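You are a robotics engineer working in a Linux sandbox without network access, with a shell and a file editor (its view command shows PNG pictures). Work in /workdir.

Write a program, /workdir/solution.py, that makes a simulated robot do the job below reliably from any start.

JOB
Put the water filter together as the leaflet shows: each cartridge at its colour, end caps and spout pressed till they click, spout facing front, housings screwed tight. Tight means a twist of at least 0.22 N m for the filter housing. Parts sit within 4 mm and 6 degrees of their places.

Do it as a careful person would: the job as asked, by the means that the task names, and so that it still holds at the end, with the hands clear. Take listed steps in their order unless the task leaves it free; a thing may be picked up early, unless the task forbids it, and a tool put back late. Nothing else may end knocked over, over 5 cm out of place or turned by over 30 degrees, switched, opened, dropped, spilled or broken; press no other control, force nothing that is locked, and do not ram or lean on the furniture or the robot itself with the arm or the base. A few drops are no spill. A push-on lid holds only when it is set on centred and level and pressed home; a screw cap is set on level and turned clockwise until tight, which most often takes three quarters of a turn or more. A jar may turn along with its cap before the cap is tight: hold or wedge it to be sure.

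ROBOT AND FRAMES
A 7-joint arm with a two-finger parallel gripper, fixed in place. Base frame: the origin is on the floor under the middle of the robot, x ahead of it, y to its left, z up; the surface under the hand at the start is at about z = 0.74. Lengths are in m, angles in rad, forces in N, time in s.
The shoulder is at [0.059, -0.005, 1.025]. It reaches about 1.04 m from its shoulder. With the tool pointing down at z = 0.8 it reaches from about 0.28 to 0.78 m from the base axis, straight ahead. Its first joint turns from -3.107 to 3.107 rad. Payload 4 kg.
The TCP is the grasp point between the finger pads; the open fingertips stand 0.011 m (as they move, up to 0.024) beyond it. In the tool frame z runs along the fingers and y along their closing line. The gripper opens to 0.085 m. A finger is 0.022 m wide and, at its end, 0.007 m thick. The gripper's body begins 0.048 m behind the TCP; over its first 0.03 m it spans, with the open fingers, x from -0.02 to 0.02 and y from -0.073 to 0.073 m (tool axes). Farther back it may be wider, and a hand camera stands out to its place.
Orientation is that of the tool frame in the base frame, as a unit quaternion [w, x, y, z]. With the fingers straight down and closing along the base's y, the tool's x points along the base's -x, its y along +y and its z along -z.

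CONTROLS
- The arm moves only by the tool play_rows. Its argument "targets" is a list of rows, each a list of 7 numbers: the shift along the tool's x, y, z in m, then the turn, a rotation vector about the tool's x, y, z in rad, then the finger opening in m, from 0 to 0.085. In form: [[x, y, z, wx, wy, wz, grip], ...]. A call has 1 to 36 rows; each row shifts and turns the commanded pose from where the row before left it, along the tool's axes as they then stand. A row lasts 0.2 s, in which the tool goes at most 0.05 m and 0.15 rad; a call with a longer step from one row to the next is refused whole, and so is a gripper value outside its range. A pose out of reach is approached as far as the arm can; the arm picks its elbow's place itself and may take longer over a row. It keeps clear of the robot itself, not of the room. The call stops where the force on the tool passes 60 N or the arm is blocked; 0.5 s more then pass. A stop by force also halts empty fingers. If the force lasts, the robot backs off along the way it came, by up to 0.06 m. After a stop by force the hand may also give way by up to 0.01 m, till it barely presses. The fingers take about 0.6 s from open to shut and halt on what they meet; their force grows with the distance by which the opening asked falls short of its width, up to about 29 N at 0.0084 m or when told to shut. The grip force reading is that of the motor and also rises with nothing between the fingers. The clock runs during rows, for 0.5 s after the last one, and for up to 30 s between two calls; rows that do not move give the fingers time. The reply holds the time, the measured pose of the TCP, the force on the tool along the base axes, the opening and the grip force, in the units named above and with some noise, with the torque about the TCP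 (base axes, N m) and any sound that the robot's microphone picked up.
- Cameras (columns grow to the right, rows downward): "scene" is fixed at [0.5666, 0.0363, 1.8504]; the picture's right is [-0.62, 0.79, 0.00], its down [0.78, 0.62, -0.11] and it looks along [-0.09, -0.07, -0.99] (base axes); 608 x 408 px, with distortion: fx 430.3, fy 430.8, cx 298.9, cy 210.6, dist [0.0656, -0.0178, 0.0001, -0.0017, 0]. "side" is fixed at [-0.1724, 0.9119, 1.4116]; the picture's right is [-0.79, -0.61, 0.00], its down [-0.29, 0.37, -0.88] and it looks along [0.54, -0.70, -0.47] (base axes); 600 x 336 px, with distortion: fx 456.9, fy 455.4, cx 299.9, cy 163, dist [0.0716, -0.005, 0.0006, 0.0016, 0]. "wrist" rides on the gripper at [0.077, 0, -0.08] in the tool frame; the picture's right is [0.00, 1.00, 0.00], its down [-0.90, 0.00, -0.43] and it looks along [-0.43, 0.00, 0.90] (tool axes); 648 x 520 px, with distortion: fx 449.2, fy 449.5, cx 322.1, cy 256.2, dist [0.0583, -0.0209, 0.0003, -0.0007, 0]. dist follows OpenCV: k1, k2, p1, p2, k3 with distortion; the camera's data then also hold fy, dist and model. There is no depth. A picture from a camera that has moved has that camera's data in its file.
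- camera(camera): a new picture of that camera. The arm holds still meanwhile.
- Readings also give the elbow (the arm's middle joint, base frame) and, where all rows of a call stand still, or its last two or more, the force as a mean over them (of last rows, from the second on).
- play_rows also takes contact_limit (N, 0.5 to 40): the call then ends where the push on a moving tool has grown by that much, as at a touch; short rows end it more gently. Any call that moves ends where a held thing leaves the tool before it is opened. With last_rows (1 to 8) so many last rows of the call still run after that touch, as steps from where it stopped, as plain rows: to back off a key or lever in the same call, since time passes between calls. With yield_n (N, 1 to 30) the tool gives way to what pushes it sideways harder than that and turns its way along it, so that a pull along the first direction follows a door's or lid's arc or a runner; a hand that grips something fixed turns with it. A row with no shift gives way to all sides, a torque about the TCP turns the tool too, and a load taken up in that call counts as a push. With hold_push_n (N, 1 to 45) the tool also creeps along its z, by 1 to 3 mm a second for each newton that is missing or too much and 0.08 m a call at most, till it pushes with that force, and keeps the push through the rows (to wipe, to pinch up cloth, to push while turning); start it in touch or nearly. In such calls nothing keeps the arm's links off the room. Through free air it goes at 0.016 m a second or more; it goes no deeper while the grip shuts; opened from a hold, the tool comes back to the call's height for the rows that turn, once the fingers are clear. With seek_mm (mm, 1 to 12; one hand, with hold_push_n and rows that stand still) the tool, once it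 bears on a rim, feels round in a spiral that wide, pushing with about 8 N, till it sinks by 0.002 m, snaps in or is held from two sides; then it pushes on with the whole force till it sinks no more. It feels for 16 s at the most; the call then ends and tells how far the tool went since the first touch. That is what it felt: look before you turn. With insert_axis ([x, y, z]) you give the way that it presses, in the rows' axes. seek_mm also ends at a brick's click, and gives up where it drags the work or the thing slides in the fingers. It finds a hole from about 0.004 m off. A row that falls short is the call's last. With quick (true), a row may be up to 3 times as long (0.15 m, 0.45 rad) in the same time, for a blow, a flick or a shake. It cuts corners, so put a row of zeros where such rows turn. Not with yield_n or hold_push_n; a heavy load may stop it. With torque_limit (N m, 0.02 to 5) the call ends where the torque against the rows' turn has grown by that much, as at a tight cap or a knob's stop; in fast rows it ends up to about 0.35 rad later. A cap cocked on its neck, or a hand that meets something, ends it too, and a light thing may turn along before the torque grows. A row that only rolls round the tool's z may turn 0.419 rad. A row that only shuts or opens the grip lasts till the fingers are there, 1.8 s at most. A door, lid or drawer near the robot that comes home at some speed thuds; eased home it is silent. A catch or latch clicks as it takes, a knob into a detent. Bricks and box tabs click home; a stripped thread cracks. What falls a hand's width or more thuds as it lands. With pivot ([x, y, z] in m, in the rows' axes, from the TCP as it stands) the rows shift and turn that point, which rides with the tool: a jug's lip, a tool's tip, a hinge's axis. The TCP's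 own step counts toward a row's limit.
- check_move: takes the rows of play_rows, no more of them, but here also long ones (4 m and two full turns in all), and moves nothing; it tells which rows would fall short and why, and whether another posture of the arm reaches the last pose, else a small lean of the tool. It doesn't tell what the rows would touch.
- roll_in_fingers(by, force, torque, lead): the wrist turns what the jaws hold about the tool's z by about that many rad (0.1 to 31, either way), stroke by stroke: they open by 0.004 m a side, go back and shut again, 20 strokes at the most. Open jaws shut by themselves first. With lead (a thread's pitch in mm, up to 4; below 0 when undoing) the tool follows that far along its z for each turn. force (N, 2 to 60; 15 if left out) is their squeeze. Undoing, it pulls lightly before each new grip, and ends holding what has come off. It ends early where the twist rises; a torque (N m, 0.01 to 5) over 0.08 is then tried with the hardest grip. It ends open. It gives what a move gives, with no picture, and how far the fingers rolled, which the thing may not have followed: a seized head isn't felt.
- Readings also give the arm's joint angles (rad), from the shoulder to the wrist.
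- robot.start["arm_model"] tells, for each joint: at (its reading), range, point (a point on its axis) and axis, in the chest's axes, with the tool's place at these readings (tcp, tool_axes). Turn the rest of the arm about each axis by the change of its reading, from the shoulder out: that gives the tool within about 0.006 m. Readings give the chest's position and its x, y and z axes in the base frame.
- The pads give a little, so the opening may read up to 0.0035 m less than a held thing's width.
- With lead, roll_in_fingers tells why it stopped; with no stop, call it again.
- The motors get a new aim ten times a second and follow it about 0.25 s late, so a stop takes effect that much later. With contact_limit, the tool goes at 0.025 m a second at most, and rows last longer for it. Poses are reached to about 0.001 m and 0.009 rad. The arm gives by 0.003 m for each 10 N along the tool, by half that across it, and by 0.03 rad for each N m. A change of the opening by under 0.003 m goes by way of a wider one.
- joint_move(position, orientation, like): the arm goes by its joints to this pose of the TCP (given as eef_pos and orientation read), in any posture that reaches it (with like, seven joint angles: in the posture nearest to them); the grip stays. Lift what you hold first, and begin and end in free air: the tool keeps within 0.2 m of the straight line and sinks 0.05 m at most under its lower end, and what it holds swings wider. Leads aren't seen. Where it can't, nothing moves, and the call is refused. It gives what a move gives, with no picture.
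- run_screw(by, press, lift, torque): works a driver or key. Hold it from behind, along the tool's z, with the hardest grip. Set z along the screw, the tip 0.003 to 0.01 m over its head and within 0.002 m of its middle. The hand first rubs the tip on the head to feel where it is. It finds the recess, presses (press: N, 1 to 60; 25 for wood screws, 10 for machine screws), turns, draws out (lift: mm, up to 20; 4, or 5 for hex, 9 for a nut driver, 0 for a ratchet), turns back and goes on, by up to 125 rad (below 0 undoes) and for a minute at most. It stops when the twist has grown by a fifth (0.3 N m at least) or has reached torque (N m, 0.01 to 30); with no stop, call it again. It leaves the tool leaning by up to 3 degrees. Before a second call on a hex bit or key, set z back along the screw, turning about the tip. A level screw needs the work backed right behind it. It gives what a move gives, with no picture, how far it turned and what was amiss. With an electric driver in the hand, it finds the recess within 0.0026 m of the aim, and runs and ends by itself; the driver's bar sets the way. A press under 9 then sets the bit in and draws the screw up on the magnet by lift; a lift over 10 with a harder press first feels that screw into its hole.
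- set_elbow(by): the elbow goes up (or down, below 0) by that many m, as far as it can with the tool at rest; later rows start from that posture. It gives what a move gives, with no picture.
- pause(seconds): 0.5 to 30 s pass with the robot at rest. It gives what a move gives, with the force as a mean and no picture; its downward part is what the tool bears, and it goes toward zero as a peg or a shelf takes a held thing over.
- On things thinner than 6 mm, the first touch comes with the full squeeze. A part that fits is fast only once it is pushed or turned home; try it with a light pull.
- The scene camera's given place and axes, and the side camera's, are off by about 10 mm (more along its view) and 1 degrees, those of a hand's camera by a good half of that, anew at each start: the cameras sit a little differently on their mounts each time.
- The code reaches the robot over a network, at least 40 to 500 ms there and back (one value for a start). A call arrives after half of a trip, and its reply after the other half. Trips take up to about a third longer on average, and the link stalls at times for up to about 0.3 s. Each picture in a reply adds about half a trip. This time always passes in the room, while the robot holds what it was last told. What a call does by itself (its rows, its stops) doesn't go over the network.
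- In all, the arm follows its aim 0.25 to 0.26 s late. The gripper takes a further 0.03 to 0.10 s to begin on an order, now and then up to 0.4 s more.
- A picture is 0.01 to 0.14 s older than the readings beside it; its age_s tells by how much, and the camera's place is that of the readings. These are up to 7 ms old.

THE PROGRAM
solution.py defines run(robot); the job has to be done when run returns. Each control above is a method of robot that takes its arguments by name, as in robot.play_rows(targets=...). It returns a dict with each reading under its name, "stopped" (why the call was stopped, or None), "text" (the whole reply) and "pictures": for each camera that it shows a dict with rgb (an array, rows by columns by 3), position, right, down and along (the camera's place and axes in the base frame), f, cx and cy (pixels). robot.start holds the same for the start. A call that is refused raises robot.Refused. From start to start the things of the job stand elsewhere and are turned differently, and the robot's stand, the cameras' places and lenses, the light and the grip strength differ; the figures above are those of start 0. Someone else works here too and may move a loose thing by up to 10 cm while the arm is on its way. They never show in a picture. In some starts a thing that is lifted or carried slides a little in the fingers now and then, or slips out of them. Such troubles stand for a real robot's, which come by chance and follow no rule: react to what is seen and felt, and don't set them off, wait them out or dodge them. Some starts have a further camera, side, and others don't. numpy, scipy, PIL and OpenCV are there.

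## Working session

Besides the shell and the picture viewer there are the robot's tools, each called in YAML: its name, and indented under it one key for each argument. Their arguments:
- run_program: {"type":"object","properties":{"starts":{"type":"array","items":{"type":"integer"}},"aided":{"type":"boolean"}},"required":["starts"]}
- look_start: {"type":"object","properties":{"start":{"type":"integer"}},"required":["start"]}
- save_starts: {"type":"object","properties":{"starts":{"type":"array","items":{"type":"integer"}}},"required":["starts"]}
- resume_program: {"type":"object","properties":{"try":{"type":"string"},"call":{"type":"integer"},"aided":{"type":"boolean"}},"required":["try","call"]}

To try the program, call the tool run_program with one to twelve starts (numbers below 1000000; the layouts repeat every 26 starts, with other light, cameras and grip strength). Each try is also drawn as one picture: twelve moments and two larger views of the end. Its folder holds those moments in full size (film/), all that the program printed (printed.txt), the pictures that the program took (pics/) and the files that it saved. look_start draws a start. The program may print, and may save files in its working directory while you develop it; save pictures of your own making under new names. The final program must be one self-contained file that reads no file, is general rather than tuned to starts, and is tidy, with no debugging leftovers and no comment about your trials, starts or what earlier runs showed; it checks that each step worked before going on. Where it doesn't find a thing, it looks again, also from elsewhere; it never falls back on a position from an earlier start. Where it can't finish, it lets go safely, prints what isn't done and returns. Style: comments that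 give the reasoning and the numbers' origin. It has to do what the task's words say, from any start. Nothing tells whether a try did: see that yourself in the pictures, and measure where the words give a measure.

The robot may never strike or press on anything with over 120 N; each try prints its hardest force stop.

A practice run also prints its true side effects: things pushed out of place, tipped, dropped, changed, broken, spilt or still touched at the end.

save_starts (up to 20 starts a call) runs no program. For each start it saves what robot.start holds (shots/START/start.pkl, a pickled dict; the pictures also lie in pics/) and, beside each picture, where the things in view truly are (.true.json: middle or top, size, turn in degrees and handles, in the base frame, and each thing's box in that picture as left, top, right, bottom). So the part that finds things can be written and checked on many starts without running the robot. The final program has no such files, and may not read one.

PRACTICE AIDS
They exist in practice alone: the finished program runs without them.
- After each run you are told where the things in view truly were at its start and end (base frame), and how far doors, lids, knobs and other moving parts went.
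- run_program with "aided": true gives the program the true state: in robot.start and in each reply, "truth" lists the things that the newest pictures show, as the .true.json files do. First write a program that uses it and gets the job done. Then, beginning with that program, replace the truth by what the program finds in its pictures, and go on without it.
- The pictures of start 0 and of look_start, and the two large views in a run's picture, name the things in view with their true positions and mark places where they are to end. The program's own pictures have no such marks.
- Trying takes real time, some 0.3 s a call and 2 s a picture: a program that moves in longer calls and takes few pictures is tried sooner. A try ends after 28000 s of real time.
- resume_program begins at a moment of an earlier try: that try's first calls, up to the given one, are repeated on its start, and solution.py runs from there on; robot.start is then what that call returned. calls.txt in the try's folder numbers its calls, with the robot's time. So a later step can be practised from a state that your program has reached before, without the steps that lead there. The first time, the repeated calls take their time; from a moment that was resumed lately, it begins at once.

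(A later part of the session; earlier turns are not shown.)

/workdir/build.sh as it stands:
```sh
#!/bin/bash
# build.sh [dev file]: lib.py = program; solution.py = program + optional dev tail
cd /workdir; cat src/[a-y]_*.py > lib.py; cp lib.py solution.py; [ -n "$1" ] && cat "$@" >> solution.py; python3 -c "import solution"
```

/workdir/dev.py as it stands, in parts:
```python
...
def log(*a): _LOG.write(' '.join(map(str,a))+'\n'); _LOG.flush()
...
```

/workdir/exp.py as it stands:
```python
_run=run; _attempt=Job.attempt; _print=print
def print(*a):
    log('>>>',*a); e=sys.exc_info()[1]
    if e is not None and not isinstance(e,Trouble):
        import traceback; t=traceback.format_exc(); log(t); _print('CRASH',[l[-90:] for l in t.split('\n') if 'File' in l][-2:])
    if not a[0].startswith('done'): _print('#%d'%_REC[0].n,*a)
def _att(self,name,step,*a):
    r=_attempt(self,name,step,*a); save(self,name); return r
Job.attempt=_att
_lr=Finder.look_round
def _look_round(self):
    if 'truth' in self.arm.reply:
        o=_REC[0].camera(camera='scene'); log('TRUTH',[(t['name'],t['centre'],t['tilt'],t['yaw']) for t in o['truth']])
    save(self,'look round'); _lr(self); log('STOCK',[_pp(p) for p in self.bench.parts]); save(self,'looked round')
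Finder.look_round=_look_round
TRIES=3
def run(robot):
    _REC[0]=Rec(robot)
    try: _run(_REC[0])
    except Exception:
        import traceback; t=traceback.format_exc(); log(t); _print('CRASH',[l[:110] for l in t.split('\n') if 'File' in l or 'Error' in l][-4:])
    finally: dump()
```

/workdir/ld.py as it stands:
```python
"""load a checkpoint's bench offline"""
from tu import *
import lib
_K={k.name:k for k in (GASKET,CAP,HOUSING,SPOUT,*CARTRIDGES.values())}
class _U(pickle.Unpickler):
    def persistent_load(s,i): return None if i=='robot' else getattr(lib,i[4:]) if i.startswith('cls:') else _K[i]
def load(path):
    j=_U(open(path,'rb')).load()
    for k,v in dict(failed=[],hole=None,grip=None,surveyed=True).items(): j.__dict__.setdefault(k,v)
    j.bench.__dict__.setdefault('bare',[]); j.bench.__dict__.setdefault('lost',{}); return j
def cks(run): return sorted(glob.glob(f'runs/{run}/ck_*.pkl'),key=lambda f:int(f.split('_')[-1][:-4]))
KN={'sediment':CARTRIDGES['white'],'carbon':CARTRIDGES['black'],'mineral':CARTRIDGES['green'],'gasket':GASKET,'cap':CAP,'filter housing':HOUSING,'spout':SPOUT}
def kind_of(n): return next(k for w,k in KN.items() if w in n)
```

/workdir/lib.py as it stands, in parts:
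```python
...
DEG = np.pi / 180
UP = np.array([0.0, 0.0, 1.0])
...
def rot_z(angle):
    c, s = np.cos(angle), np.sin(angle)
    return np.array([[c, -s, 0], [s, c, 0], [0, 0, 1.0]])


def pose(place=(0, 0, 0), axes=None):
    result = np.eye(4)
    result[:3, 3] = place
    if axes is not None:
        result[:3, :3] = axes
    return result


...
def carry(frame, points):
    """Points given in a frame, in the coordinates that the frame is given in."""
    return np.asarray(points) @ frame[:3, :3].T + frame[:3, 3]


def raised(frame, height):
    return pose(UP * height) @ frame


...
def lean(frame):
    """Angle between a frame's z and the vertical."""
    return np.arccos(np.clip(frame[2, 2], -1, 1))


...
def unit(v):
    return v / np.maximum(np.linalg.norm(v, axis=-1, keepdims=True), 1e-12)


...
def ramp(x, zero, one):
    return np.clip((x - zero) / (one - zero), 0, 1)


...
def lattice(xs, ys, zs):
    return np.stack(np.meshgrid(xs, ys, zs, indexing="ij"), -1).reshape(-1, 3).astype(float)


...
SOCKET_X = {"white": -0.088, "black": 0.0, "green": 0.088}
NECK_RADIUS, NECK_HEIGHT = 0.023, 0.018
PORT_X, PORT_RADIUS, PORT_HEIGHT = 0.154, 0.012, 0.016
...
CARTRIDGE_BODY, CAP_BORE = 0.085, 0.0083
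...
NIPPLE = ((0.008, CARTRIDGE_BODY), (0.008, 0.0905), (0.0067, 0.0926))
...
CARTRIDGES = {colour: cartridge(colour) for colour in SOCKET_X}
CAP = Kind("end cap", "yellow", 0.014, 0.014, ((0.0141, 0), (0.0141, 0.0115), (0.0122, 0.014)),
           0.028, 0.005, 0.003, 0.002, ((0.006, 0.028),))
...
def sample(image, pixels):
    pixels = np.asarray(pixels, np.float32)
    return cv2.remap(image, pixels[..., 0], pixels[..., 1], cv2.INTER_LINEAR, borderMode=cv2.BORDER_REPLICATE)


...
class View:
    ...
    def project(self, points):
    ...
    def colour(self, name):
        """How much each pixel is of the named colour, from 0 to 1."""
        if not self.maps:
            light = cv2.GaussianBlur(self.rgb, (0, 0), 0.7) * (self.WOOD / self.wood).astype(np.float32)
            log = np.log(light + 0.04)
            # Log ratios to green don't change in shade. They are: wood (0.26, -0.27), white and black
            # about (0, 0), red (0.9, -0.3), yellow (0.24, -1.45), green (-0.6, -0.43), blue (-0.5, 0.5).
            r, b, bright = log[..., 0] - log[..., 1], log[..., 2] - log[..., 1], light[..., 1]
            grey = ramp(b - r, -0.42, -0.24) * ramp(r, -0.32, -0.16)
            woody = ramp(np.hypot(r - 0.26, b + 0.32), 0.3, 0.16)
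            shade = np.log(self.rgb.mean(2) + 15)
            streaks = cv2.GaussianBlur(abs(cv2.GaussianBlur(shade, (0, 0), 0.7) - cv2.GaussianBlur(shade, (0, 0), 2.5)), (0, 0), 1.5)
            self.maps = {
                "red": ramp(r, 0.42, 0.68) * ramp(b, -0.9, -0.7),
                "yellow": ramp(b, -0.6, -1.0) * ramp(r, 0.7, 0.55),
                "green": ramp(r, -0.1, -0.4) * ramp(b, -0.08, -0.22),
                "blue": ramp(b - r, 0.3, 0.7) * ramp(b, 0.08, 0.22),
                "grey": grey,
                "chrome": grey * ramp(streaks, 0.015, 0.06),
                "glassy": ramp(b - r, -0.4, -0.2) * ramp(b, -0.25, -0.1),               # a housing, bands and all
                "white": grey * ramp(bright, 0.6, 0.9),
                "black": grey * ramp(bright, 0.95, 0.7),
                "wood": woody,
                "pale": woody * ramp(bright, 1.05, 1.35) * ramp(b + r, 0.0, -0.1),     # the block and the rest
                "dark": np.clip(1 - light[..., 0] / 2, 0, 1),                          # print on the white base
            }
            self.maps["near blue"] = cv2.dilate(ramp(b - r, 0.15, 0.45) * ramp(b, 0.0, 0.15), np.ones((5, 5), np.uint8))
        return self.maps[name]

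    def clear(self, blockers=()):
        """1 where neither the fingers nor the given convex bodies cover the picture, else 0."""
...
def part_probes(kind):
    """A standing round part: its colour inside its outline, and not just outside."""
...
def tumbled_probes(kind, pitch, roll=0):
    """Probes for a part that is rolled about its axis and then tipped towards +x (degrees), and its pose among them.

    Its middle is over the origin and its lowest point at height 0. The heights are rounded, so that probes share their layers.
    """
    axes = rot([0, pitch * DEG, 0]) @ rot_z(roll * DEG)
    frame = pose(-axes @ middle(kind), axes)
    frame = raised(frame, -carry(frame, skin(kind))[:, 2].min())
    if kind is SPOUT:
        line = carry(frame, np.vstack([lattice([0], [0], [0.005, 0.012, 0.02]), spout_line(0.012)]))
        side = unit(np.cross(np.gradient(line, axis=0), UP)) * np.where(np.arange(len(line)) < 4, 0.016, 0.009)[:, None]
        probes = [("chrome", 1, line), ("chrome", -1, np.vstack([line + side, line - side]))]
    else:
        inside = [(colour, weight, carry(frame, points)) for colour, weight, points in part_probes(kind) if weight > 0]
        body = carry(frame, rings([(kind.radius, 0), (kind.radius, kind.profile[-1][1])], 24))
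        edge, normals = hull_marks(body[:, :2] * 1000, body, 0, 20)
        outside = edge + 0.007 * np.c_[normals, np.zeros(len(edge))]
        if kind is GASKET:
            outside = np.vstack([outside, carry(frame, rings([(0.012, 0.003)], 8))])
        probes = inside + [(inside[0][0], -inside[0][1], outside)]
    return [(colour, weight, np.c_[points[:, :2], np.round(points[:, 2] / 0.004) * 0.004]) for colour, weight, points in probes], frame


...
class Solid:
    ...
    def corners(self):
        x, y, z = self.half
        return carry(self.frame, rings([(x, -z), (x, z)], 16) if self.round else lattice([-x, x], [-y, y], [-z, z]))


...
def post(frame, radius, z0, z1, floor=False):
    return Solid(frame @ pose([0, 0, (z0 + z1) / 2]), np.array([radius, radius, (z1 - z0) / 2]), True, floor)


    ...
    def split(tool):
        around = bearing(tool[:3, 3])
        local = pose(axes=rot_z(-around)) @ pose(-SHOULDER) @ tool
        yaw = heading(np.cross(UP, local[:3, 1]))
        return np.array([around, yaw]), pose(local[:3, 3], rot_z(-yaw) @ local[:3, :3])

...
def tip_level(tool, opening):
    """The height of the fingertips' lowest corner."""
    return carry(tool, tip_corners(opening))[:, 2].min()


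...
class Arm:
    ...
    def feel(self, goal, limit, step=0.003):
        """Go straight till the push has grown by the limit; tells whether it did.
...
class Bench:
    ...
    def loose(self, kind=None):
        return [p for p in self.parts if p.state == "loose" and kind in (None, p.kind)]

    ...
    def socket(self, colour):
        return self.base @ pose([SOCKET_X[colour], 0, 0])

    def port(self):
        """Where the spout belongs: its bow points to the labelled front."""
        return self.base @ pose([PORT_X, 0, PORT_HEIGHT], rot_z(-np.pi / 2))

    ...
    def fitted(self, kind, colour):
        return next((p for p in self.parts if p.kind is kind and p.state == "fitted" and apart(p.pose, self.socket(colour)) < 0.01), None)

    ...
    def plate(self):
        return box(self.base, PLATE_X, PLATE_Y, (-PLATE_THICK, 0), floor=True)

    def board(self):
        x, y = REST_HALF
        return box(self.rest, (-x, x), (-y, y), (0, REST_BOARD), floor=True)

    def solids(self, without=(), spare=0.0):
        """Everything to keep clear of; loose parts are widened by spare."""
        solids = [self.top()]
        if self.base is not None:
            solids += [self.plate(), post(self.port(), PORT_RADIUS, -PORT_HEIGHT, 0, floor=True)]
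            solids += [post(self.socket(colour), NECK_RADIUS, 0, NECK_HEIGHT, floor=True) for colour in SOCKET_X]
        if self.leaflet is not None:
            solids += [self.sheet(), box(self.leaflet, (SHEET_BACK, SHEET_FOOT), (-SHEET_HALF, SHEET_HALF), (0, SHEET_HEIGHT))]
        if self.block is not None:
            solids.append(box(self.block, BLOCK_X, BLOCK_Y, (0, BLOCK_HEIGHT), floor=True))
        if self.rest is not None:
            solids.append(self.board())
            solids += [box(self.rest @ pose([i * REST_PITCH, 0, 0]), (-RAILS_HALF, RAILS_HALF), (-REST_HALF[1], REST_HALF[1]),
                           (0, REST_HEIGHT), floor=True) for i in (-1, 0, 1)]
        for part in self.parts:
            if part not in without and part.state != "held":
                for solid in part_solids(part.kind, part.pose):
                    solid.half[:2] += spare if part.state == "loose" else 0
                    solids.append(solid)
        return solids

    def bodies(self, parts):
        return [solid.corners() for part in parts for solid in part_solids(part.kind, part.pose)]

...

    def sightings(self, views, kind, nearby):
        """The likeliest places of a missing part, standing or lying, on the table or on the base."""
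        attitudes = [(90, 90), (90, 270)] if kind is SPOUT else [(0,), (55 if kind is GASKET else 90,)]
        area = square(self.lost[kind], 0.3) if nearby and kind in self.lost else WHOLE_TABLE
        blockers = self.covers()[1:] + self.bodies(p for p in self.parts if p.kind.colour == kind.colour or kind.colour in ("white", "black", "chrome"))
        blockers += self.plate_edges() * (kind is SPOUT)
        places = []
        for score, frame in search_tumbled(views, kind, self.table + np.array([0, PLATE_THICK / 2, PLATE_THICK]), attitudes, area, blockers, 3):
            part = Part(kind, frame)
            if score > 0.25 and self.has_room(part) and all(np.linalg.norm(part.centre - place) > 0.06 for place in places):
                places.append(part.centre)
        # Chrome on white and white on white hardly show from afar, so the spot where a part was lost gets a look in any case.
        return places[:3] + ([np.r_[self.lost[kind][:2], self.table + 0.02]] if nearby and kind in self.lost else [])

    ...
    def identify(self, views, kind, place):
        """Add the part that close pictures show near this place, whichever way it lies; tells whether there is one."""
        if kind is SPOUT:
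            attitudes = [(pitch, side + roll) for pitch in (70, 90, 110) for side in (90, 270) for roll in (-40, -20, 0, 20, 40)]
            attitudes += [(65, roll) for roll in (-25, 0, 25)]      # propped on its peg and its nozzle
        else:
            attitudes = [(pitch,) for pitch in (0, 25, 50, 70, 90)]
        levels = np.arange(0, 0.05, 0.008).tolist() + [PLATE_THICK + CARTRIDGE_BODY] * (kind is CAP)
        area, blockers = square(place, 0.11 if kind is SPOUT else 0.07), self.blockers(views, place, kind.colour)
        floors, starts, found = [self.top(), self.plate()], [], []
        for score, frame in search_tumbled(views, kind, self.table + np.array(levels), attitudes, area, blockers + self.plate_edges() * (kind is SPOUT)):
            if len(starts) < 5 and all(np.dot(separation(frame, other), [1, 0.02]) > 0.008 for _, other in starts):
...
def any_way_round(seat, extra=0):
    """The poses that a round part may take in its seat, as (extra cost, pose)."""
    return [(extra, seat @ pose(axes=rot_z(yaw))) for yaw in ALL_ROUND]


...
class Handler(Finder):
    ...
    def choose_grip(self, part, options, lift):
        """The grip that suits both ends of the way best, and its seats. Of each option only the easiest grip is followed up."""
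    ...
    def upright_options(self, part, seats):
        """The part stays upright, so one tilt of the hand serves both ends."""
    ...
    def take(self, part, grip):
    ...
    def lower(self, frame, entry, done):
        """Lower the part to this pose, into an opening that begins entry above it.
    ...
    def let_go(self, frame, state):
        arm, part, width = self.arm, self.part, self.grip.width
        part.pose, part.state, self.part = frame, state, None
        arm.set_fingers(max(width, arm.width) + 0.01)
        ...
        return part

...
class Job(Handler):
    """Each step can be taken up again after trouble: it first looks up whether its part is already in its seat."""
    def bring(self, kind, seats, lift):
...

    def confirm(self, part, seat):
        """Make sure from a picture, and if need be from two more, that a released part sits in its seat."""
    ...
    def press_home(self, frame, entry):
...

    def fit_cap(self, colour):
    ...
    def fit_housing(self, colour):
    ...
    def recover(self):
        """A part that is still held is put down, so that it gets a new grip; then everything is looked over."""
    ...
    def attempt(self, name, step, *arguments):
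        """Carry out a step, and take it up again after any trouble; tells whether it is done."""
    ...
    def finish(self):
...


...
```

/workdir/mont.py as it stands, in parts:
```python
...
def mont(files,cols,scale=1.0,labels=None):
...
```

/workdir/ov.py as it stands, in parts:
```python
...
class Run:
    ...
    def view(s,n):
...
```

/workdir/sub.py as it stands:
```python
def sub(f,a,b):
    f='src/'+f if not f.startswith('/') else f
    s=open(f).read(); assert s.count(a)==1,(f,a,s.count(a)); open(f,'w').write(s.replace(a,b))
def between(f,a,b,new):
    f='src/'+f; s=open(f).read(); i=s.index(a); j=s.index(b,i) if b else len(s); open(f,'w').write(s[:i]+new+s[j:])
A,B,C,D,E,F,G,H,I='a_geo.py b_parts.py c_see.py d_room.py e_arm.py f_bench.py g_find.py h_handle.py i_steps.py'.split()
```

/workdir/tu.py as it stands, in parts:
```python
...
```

View /workdir/v/a.png

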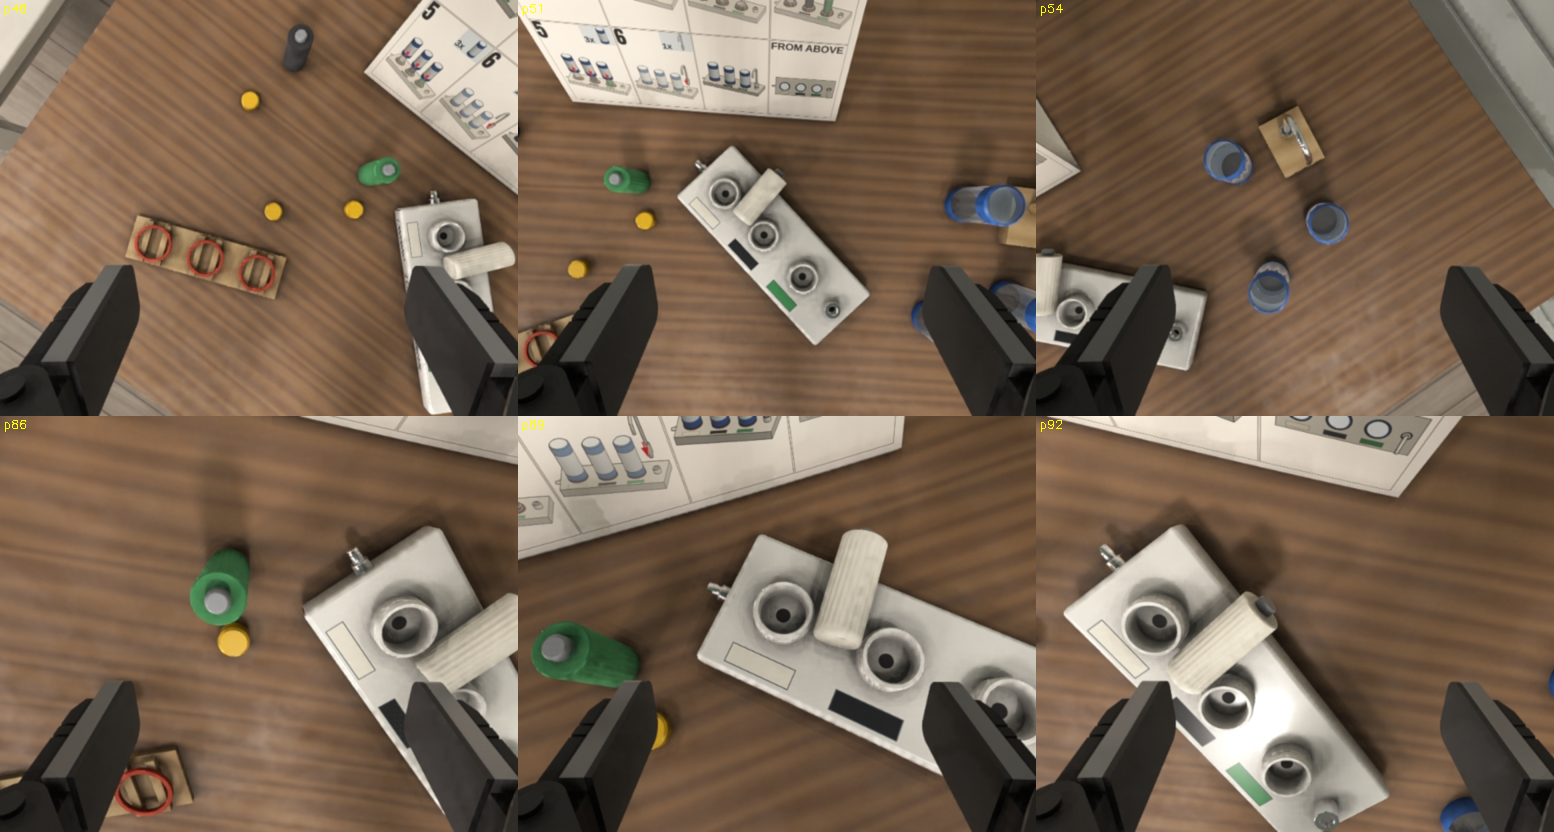

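```bash
cd /workdir && cat > cream.py <<'EOF'
from ld import *
def rb(v):
    light=cv2.GaussianBlur(v.rgb,(0,0),0.7)*(v.WOOD/v.wood).astype(np.float32); lg=np.log(light+.04)
    return np.dstack([lg[...,0]-lg[...,1],lg[...,2]-lg[...,1],light[...,1]])
for d in sorted(glob.glob('runs/02[2-5]_*')):
    try:
        j=load(cks(d[5:])[0]); b=j.bench; R=Run(d[5:]+'/')
    except Exception as e: print(d,e); continue
    w=b.loose(CARTRIDGES['white'])[0]; P=[];W=[];Wd=[]
    for n in sorted(R.V)[:7]:
        v=R.view(n); m=rb(v); c=v.clear(b.bodies([p for p in b.parts if p is not w]))
        pts=carry(b.base,np.vstack([lattice(np.linspace(-.13,.17,30),[.035,.045,.052],[0])])); px=v.project(pts)[None]; ok=sample(c,px)[0]>.5
        if ok.sum()>10: P.append(np.median(sample(m,px)[0][ok],0))
        to=unit((v.place-w.centre)*[1,1,0]); pts=np.array([w.pose[:3,3]+rot_z(a)@to*.018+UP*z for a in(-.6,-.3,0,.3,.6) for z in np.linspace(.015,.07,8)]); px=v.project(pts)[None]; ok=sample(c,px)[0]>.5
        if ok.sum()>10: W.append(np.median(sample(m,px)[0][ok],0))
    f=lambda X:' '.join('%.2f/%.1f'%(x[0]-x[1],x[2]) for x in X)
    print(d[5:].ljust(12),'plate',f(P),'| cart',f(W))
EOF
python3 cream.py
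```

```text
022_start1   plate 0.12/2.2 0.13/2.3 0.10/1.8 0.13/2.0 0.11/2.2 0.11/2.3 0.13/2.1 | cart 0.23/1.6 0.12/1.9
022_start11  plate 0.08/2.0 0.08/2.2 0.08/2.0 0.08/2.3 0.08/2.1 0.08/2.1 0.07/2.4 | cart 0.22/1.4 0.15/1.9 0.19/1.7
022_start15  plate 0.03/2.3 0.03/2.0 0.03/2.3 0.03/2.5 0.04/2.1 0.03/2.3 | cart 0.15/2.0 0.10/2.0
022_start19  plate 0.05/2.5 0.06/2.2 0.06/2.1 0.05/2.6 0.03/2.7 0.05/2.5 | cart 0.17/1.6 0.13/2.1
022_start5   plate 0.08/2.2 0.08/2.0 0.07/2.0 0.08/2.2 0.07/2.0 0.08/2.1 | cart 0.21/1.2 0.12/2.2 0.14/1.9
023_start15  plate 0.05/2.3 0.05/2.0 0.05/2.3 0.05/2.5 0.06/2.1 0.05/2.3 | cart 0.17/2.0 0.13/2.0
023_start18  plate 0.07/2.6 0.08/2.6 0.07/2.3 0.07/2.6 0.07/2.4 0.08/2.5 | cart 0.51/0.7 0.14/2.2
023_start3   plate 0.04/2.4 0.04/2.3 0.05/2.1 0.04/2.4 0.04/2.3 0.04/2.3 0.04/2.1 | cart 0.16/1.6 0.12/2.0
023_start5   plate 0.08/2.2 0.08/2.0 0.08/2.0 0.08/2.2 0.07/2.0 0.08/2.2 | cart 0.22/1.3 0.12/2.2 0.15/1.8
023_start9   plate 0.06/2.3 0.07/2.2 0.06/2.3 0.06/2.4 0.06/2.4 0.06/2.2 0.06/2.4 | cart 0.18/1.7 0.14/2.1
024_start12  plate 0.05/2.5 0.05/2.1 0.05/2.0 0.05/2.3 0.05/1.9 0.05/2.4 | cart 0.17/1.5 0.13/1.9
024_start15  plate 0.03/2.3 0.03/2.0 0.03/2.3 0.03/2.5 0.04/2.1 0.03/2.3 | cart 0.14/2.0 0.10/2.0
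024_start3   plate 0.04/2.4 0.04/2.3 0.05/2.1 0.04/2.4 0.04/2.3 0.04/2.3 0.04/2.2 | cart 0.17/1.6 0.12/2.0
024_start5   plate 0.08/2.2 0.08/2.0 0.08/2.0 0.08/2.3 0.07/2.0 0.08/2.1 | cart 0.22/1.3 0.12/2.2 0.14/1.9
024_start9   plate 0.06/2.3 0.07/2.2 0.06/2.3 0.06/2.4 0.06/2.4 0.06/2.2 0.06/2.4 | cart 0.18/1.7 0.14/2.2
025_start0   plate 0.05/2.0 0.06/1.9 0.05/2.1 0.05/2.0 0.05/1.9 0.05/2.0 | cart 0.36/0.9 0.14/1.9
025_start2   plate 0.04/2.3 0.03/1.9 0.04/2.4 0.04/2.2 0.04/1.9 0.04/2.1 | cart 0.15/1.7 0.09/1.9
025_start4   plate 0.07/2.1 0.07/2.2 0.07/1.9 0.07/2.2 0.07/2.1 0.07/2.0 0.07/2.2 | cart 0.17/1.7 0.13/1.8
025_start6   plate 0.06/2.3 0.06/2.2 0.06/2.1 0.06/2.2 0.06/2.4 0.06/2.3 0.06/2.2 | cart 0.20/1.3 0.12/1.9
025_start7   plate 0.07/2.5 0.08/2.3 0.08/2.1 0.08/2.4 0.08/2.0 0.07/2.5 | cart 0.23/1.4 0.14/2.0
```

```bash
cd /workdir && python3 - <<'EOF'
from sub import *
sub(C,'''                "white": grey * ramp(bright, 0.6, 0.9),
''','''                "white": grey * ramp(bright, 0.6, 0.9),
                "warmth": r - b,
''')
sub(C,'''        inside = [(colour, weight, carry(frame, points)) for colour, weight, points in part_probes(kind) if weight > 0]
''','''        inside = [("cream" if colour == "white" else colour, weight, carry(frame, points))
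                  for colour, weight, points in part_probes(kind) if weight > 0]
''')
sub(F,'''    def sightings(self, views, kind, nearby):
        """The likeliest places of a missing part, standing or lying, on the table or on the base."""
''','''    def mark_cream(self, views):
        """Before the white base, the white cartridge shows only by its hue, which is warmer by 0.06 or more."""
        off_base = [view.clear([self.plate().corners(), *(solid.corners() for solid in self.necks())]) for view in views]
        hues = np.concatenate([view.colour("warmth")[(view.colour("white") > 0.9) & (off == 0)] for view, off in zip(views, off_base)])
        for view, off in zip(views, off_base):
            warmer = cv2.GaussianBlur(view.colour("warmth"), (0, 0), 1.5) - (np.percentile(hues, 35) if len(hues) else 0)
            view.maps["cream"] = view.colour("white") * np.maximum(off, ramp(warmer, 0.02, 0.06)).astype(np.float32)

    def sightings(self, views, kind, nearby):
        """The likeliest places of a missing part, standing or lying, on the table or on the base."""
        self.mark_cream(views)
''')
sub(F,'''whichever way it lies; tells whether there is one."""
''','''whichever way it lies; tells whether there is one."""
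        self.mark_cream(views)
''')
sub(F,'''            solids += [self.plate(), post(self.port(), PORT_RADIUS, -PORT_HEIGHT, 0, floor=True)]
            solids += [post(self.socket(colour), NECK_RADIUS, 0, NECK_HEIGHT, floor=True) for colour in SOCKET_X]
''','''            solids += [self.plate(), *self.necks(), post(self.port(), PORT_RADIUS, -PORT_HEIGHT, 0, floor=True)]
''')
sub(F,'''    def board(self):''','''    def necks(self):
        return [post(self.socket(colour), NECK_RADIUS, 0, NECK_HEIGHT, floor=True) for colour in SOCKET_X]

    def board(self):''')
EOF
./build.sh; cat > t23.py <<'EOF'
from ld import *
j=load([f for f in cks('025_start4') if int(f.split('_')[-1][:-4])<60][-1]); b=j.bench; R=Run('025_start4/'); K=CARTRIDGES['white']
print([p.kind.name for p in b.parts if 'cart' in p.kind.name])
V=[R.view(n) for n in (48,51,54)]; W=[R.view(n) for n in (86,89,92)]
print([np.round(p,3) for p in b.sightings(V,K,True)])
b.mark_cream(W)
cv2.imwrite('v/a.png',mont([cv2.cvtColor((v.maps['cream']*255).astype(np.uint8),8) for v in V[:2]+W],3,.8,list('abcde')))
ok=b.identify(W,K,np.array([.67,.026,.786])); print(ok,b.parts[-1].centre,lean(b.parts[-1].pose)/DEG,b.parts[-1].pose[:3,2])
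EOF
python3 t23.py
```

```text
['black cartridge', 'green cartridge']
[array([0.671, 0.026, 0.786]), array([0.691, 0.226, 0.782]), array([0.647, 0.13 , 0.758]), array([0.675, 0.082, 0.76 ])]
True [0.66755306 0.02919355 0.78565876] 89.94995456798952 [ 0.76394005 -0.64528663  0.00087346]
```

View /workdir/v/a.png

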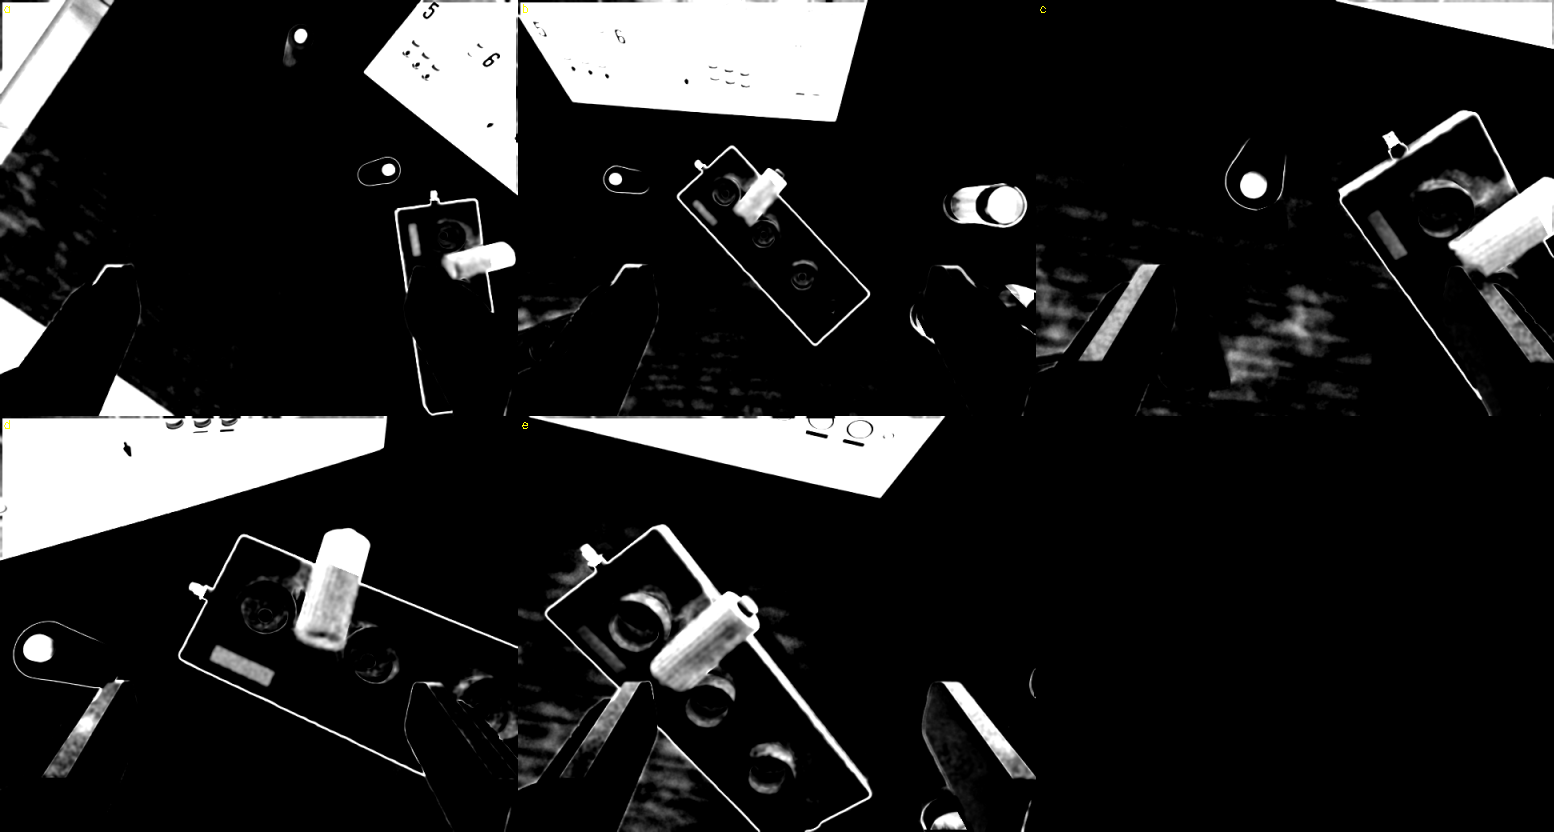

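```bash
cd /workdir && python3 - <<'EOF'
from sub import *
between(I,'''    def fit_cap(self, colour):''','''    def fit_housing(''','''    def fit_cap(self, colour):
        bench, entry = self.bench, NIPPLE[-1][1] - CARTRIDGE_BODY
        frame, cap = raised(bench.fitted(CARTRIDGES[colour], colour).pose, CARTRIDGE_BODY), bench.fitted(CAP, colour)
        if cap is None:
            frame = self.bring(CAP, any_way_round(frame), entry + 0.012)
            if tip_level(self.grip.tool, self.grip.width) > 0.0007:
                self.press_home(frame, entry)
            else:
                # It has slid up in the fingers, which would land on the cartridge before it clicks.
                self.lower(frame, entry, lambda height: height < entry - 0.002)
                cap = self.let_go(raised(frame, 0.001), "fitted")
        if cap:
            # It may have clicked already, so it is taken anew and pressed with several times the force that takes.
            cap.state = "loose"
            self.take(cap, self.choose_grip(cap, self.upright_options(cap, any_way_round(frame)), 0.01)[0])
            self.arm.feel(raised(self.arm.ordered, -0.02), 15)
        self.confirm(self.let_go(frame, "fitted"), frame)

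''')
EOF
cat > exp_gh.py <<'EOF'
DROP_P=dict(gasket=1,cartridge=1,cap=1,housing=1,spout=1)
def _run(robot):
    job=Job(robot)
    if job.attempt('set out',job.set_out):
        def go(name,step,*a):
            if not job.attempt(name,step,*a):
                _print('GAVE UP',name)
                with suppress(Exception): job.recover()
        for c in SOCKET_X: go('gasket '+c,job.fit_gasket,c)
        for c in SOCKET_X: go('housing '+c,job.fit_housing,c)
        go('spout',job.fit_spout)
    job.finish()
EOF
./build.sh dev.py exp.py exp_drop.py exp_gh.py
```

```text
(no output)
```

run_program:
  starts: [9,5,15,10,20]
  aided: true

```text
start 9: the program ran to its end; ended at 1540 s after 697 calls; force stops 0; side effects: filter housing was dropped, not set down; filter housing was dropped, not set down; filter spout was dropped, not set down; picture: runs/026_start9/film.png
truly, at the start (base frame, m): water filter base middle [0.594, -0.052, 0.763], turned -3.0 degrees; housing gasket middle [0.486, 0.353, 0.758], turned -57.0 degrees; sediment cartridge middle [0.781, 0.254, 0.786], turned -95.0 degrees; housing gasket middle [0.533, 0.282, 0.758], turned -57.0 degrees; carbon cartridge middle [0.765, 0.357, 0.786], turned -93.0 degrees; housing gasket middle [0.579, 0.211, 0.758], turned -57.0 degrees; mineral cartridge middle [0.763, 0.064, 0.786], turned 155.0 degrees; cartridge end cap middle [0.709, 0.319, 0.747], turned -99.0 degrees; filter housing middle [0.519, -0.332, 0.795], turned -99.0 degrees; cartridge end cap middle [0.696, 0.264, 0.747], turned -106.0 degrees; filter housing middle [0.64, -0.459, 0.795], turned -102.0 degrees; cartridge end cap middle [0.6, 0.115, 0.747], turned -112.0 degrees; filter housing middle [0.63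, -0.336, 0.795], turned -69.0 degrees; filter spout middle [0.744, -0.468, 0.831], turned -128.0 degrees
truly, at the end (base frame, m): water filter base middle [0.594, -0.052, 0.763], turned -3.0 degrees; housing gasket middle [0.582, -0.051, 0.77], turned -18.0 degrees; sediment cartridge middle [0.781, 0.254, 0.786], turned -95.0 degrees; housing gasket middle [0.495, -0.046, 0.77], turned -9.0 degrees; carbon cartridge middle [0.765, 0.357, 0.786], turned -93.0 degrees; housing gasket middle [0.67, -0.056, 0.77], turned -70.0 degrees; mineral cartridge middle [0.763, 0.064, 0.786], turned 155.0 degrees; cartridge end cap middle [0.709, 0.319, 0.747], turned -99.0 degrees; filter housing middle [0.494, -0.046, 0.828], turned -112.0 degrees; cartridge end cap middle [0.696, 0.264, 0.747], turned -106.0 degrees; filter housing middle [0.64, -0.459, 0.795], turned -102.0 degrees; cartridge end cap middle [0.6, 0.115, 0.747], turned -112.0 degrees; filter housing middle [0.561, -0.427, 0.768], turned -22.0 degrees; filter spout middle [0.734, -0.087, 0.854], turned -4.0 degrees; water filter leaflet middle [0.949, 0.037, 0.873], turned -91.0 degrees
#439 housing black: the housing is not where it was
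#463 housing black: the housing is not where it was
GAVE UP housing black
#487 housing green: the housing is not where it was
#511 housing green: the housing is not where it was
#535 housing green: the housing is not where it was
GAVE UP housing green

start 5: the program ran to its end; ended at 2586 s after 1290 calls; force stops 0; side effects: filter housing was dropped, not set down; filter spout was dropped, not set down; picture: runs/026_start5/film.png
truly, at the start (base frame, m): water filter base middle [0.479, -0.006, 0.763], turned 150.0 degrees; housing gasket middle [0.451, 0.404, 0.758], turned -102.0 degrees; sediment cartridge middle [0.711, 0.24, 0.786], turned -102.0 degrees; housing gasket middle [0.434, 0.321, 0.758], turned -102.0 degrees; carbon cartridge middle [0.789, 0.421, 0.786], turned -91.0 degrees; housing gasket middle [0.417, 0.238, 0.758], turned -102.0 degrees; mineral cartridge middle [0.551, 0.169, 0.786], turned -71.0 degrees; cartridge end cap middle [0.649, 0.411, 0.747], turned -53.0 degrees; filter housing middle [0.426, -0.199, 0.795], turned -60.0 degrees; cartridge end cap middle [0.653, 0.329, 0.747], turned -29.0 degrees; filter housing middle [0.419, -0.312, 0.795], turned 32.0 degrees; cartridge end cap middle [0.542, 0.266, 0.747], turned -66.0 degrees; filter housing middle [0.698, -0.234, 0.795], turned -83.0 degrees; filter spout middle [0.608, -0.42, 0.831], turned -91.0 degrees; gasket rest middle [0.434, 0.321, 0.748], turned -102.0 degrees
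truly, at the end (base frame, m): water filter base middle [0.48, -0.006, 0.763], turned 150.0 degrees; housing gasket middle [0.414, 0.032, 0.77], turned 61.0 degrees; sediment cartridge middle [0.711, 0.24, 0.786], turned -102.0 degrees; housing gasket middle [0.491, -0.012, 0.77], turned -161.0 degrees; carbon cartridge middle [0.789, 0.421, 0.786], turned -91.0 degrees; housing gasket middle [0.566, -0.055, 0.77], turned -88.0 degrees; mineral cartridge middle [0.551, 0.169, 0.786], turned -71.0 degrees; cartridge end cap middle [0.649, 0.411, 0.747], turned -53.0 degrees; filter housing middle [0.567, -0.055, 0.828], turned -43.0 degrees; cartridge end cap middle [0.653, 0.329, 0.747], turned -29.0 degrees; filter housing middle [0.49, -0.012, 0.828], turned 71.0 degrees; cartridge end cap middle [0.554, 0.253, 0.747], turned -82.0 degrees; filter housing middle [0.414, 0.032, 0.828], turned -103.0 degrees; filter spout middle [0.561, 0.336, 0.748], turned -41.0 degrees
#258 gasket black: the gasket did not go in
#384 gasket green: the fingers closed to 4 mm on the gasket
#452 housing white: a move was stopped: stopped in row 7: the held thing left the tool; the commanded pose is now the measured one
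#982 spout: the spout did not go in
#1135 spout: the hand can't set the spout down as it holds it
GAVE UP spout

start 15: the program ran to its end; ended at 2442 s after 1490 calls; force stops 0; side effects: filter spout is still touched; filter housing was dropped, not set down; filter housing was dropped, not set down; filter housing was dropped, not set down; picture: runs/026_start15/film.png
truly, at the start (base frame, m): water filter base middle [0.549, 0.136, 0.763], turned 87.0 degrees; housing gasket middle [0.409, 0.553, 0.758], turned -63.0 degrees; sediment cartridge middle [0.796, 0.393, 0.786], turned 162.0 degrees; housing gasket middle [0.447, 0.477, 0.758], turned -63.0 degrees; carbon cartridge middle [0.717, 0.513, 0.786], turned -72.0 degrees; housing gasket middle [0.486, 0.402, 0.758], turned -63.0 degrees; mineral cartridge middle [0.679, 0.322, 0.786], turned -60.0 degrees; cartridge end cap middle [0.581, 0.531, 0.747], turned -94.0 degrees; filter housing middle [0.439, -0.116, 0.795], turned -64.0 degrees; cartridge end cap middle [0.603, 0.445, 0.747], turned -60.0 degrees; filter housing middle [0.516, -0.23, 0.795], turned -87.0 degrees; cartridge end cap middle [0.574, 0.387, 0.747], turned -57.0 degrees; filter housing middle [0.619, -0.146, 0.795], turned -83.0 degrees; filter spout middle [0.608, -0.282, 0.831], turned -93.0 degrees; gasket rest middle [0.447, 0.477, 0.748], turned -63.0 degrees
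truly, at the end (base frame, m): water filter base middle [0.549, 0.136, 0.763], turned 87.0 degrees; housing gasket middle [0.409, 0.553, 0.758], turned -63.0 degrees; sediment cartridge middle [0.796, 0.393, 0.786], turned 162.0 degrees; housing gasket middle [0.552, 0.212, 0.77], turned -116.0 degrees; carbon cartridge middle [0.717, 0.513, 0.786], turned -72.0 degrees; housing gasket middle [0.547, 0.124, 0.77], turned -67.0 degrees; mineral cartridge middle [0.679, 0.322, 0.786], turned -60.0 degrees; cartridge end cap middle [0.581, 0.531, 0.747], turned -94.0 degrees; filter housing middle [0.543, 0.036, 0.837], turned -60.0 degrees; cartridge end cap middle [0.603, 0.445, 0.747], turned -60.0 degrees; filter housing middle [0.548, 0.124, 0.828], turned -100.0 degrees; cartridge end cap middle [0.574, 0.387, 0.747], turned -57.0 degrees; filter housing middle [0.675, -0.163, 0.768], turned 0.0 degrees; filter spout middle [0.575, 0.263, 0.985], turned 87.0 degrees; gasket rest middle [0.447, 0.477, 0.748], turned -63.0 degrees; water filter leaflet middle [0.821, 0.019, 0.873], turned -79.0 degrees
#76 gasket white: a move was stopped: stopped in row 10: the held thing left the tool; the commanded pose is now the measured one
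#149 gasket white: a move was stopped: stopped in row 9: the held thing left the tool; the commanded pose is now the measured one
GAVE UP gasket white
#488 housing white: the housing did not go in
#643 housing white: the housing did not go in
GAVE UP housing white
#912 housing green: a move was stopped: stopped in row 7: the held thing left the tool; the commanded pose is now the measured one
#947 housing green: a move was stopped: stopped in row 10: the held thing left the tool; the commanded pose is now the measured one
GAVE UP housing green
#1126 spout: the spout did not go in
#1313 spout: the spout did not go in
GAVE UP spout
#1488 on leaving: the spout did not go in

start 10: the program ran to its end; ended at 1330 s after 735 calls; force stops 1, the hardest at 70 N; side effects: filter spout is still touched; picture: runs/026_start10/film.png
truly, at the start (base frame, m): water filter base middle [0.448, 0.158, 0.763], turned -143.0 degrees; housing gasket middle [0.497, 0.556, 0.758], turned -96.0 degrees; sediment cartridge middle [0.698, 0.315, 0.786], turned -34.0 degrees; housing gasket middle [0.488, 0.472, 0.758], turned -96.0 degrees; carbon cartridge middle [0.722, 0.485, 0.786], turned -78.0 degrees; housing gasket middle [0.478, 0.387, 0.758], turned -96.0 degrees; mineral cartridge middle [0.77, 0.315, 0.786], turned -71.0 degrees; cartridge end cap middle [0.655, 0.459, 0.747], turned -105.0 degrees; filter housing middle [0.403, -0.09, 0.795], turned -86.0 degrees; cartridge end cap middle [0.583, 0.428, 0.747], turned -119.0 degrees; filter housing middle [0.51, -0.115, 0.795], turned -61.0 degrees; cartridge end cap middle [0.617, 0.374, 0.747], turned -67.0 degrees; filter housing middle [0.666, -0.046, 0.795], turned -106.0 degrees;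 filter spout middle [0.532, -0.319, 0.831], turned -85.0 degrees; gasket rest middle [0.488, 0.472, 0.748], turned -96.0 degrees
truly, at the end (base frame, m): water filter base middle [0.448, 0.158, 0.763], turned -144.0 degrees; housing gasket middle [0.387, 0.113, 0.77], turned -10.0 degrees; sediment cartridge middle [0.698, 0.315, 0.786], turned -34.0 degrees; housing gasket middle [0.458, 0.164, 0.77], turned -151.0 degrees; carbon cartridge middle [0.722, 0.485, 0.786], turned -78.0 degrees; housing gasket middle [0.529, 0.217, 0.77], turned -127.0 degrees; mineral cartridge middle [0.77, 0.315, 0.786], turned -71.0 degrees; cartridge end cap middle [0.655, 0.459, 0.747], turned -105.0 degrees; filter housing middle [0.365, -0.532, 0.768], turned 172.0 degrees; cartridge end cap middle [0.583, 0.428, 0.747], turned -119.0 degrees; filter housing middle [0.529, 0.217, 0.828], turned -37.0 degrees; cartridge end cap middle [0.617, 0.374, 0.747], turned -67.0 degrees; filter housing middle [0.666, -0.046, 0.795], turned -106.0 degrees; filter spout middle [0.582, -0.336, 0.986], turned 49.0 degrees; spout block middle [0.546, -0.318, 0.752], turned -86.0 degrees; water filter leaflet middle [0.871, -0.017, 0.873], turned -75.0 degrees
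#110 gasket white: a move was stopped: stopped in row 20: the held thing left the tool; the commanded pose is now the measured one
#487 housing black: a move was stopped: stopped in row 7: the force on the tool passed its limit at 70 N (the readings are from after the stop); the commanded pose is now the measured one
#501 housing black: a move was stopped: stopped in row 36: the arm was blocked; the commanded pose is now the measured one
GAVE UP housing black
#516 housing green: a move was stopped: stopped in row 36: the arm was blocked (forearm on something outside); the commanded pose is now the measured one
#529 housing green: a move was stopped: stopped in row 36: the arm was blocked (forearm on something outside); the commanded pose is now the measured one
#543 housing green: a move was stopped: stopped in row 36: the arm was blocked (forearm on something outside); the commanded pose is now the measured one
GAVE UP housing green
#653 spout: the spout did not go in
#683 spout: the hand can't set the spout down as it holds it
GAVE UP spout
#733 on leaving: the spout did not go in

start 20: the program ran to its end; ended at 1205 s after 570 calls; force stops 0; side effects: filter spout is still touched; picture: runs/026_start20/film.png
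truly, at the start (base frame, m): water filter base middle [0.522, -0.054, 0.763], turned -1.0 degrees; housing gasket middle [0.454, 0.3, 0.758], turned -96.0 degrees; sediment cartridge middle [0.789, 0.152, 0.786], turned -78.0 degrees; housing gasket middle [0.445, 0.216, 0.758], turned -96.0 degrees; carbon cartridge middle [0.787, 0.345, 0.786], turned -82.0 degrees; housing gasket middle [0.436, 0.131, 0.758], turned -96.0 degrees; mineral cartridge middle [0.703, 0.225, 0.786], turned -95.0 degrees; cartridge end cap middle [0.531, 0.367, 0.747], turned 166.0 degrees; filter housing middle [0.597, -0.191, 0.795], turned -80.0 degrees; cartridge end cap middle [0.548, 0.243, 0.747], turned -79.0 degrees; filter housing middle [0.483, -0.369, 0.795], turned -115.0 degrees; cartridge end cap middle [0.631, 0.084, 0.747], turned -127.0 degrees; filter housing middle [0.653, -0.334, 0.795], turned -73.0 degrees; filter spout middle [0.54, -0.498, 0.831], turned -111.0 degrees; spout block middle [0.554, -0.503, 0.752], turned -111.0 degrees; water filter leaflet middle [0.862, -0.139, 0.873], turned -103.0 degrees
truly, at the end (base frame, m): water filter base middle [0.521, -0.053, 0.763], turned -1.0 degrees; housing gasket middle [0.509, -0.052, 0.77], turned -126.0 degrees; sediment cartridge middle [0.789, 0.152, 0.786], turned -78.0 degrees; housing gasket middle [0.422, -0.051, 0.77], turned -81.0 degrees; carbon cartridge middle [0.787, 0.345, 0.786], turned -82.0 degrees; housing gasket middle [0.598, -0.055, 0.77], turned 158.0 degrees; mineral cartridge middle [0.703, 0.225, 0.786], turned -95.0 degrees; cartridge end cap middle [0.531, 0.367, 0.747], turned 166.0 degrees; filter housing middle [0.509, -0.053, 0.828], turned -80.0 degrees; cartridge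 end cap middle [0.548, 0.243, 0.747], turned -79.0 degrees; filter housing middle [0.421, -0.051, 0.828], turned -82.0 degrees; cartridge end cap middle [0.631, 0.084, 0.747], turned -127.0 degrees; filter housing middle [0.597, -0.055, 0.828], turned -49.0 degrees; filter spout middle [0.576, 0.327, 1.318], turned 36.0 degrees
#538 spout: the hand can't set the spout down as it holds it
#552 spout: the hand can't set the spout down as it holds it
GAVE UP spout
#568 on leaving: the hand can't set the spout down as it holds it
```

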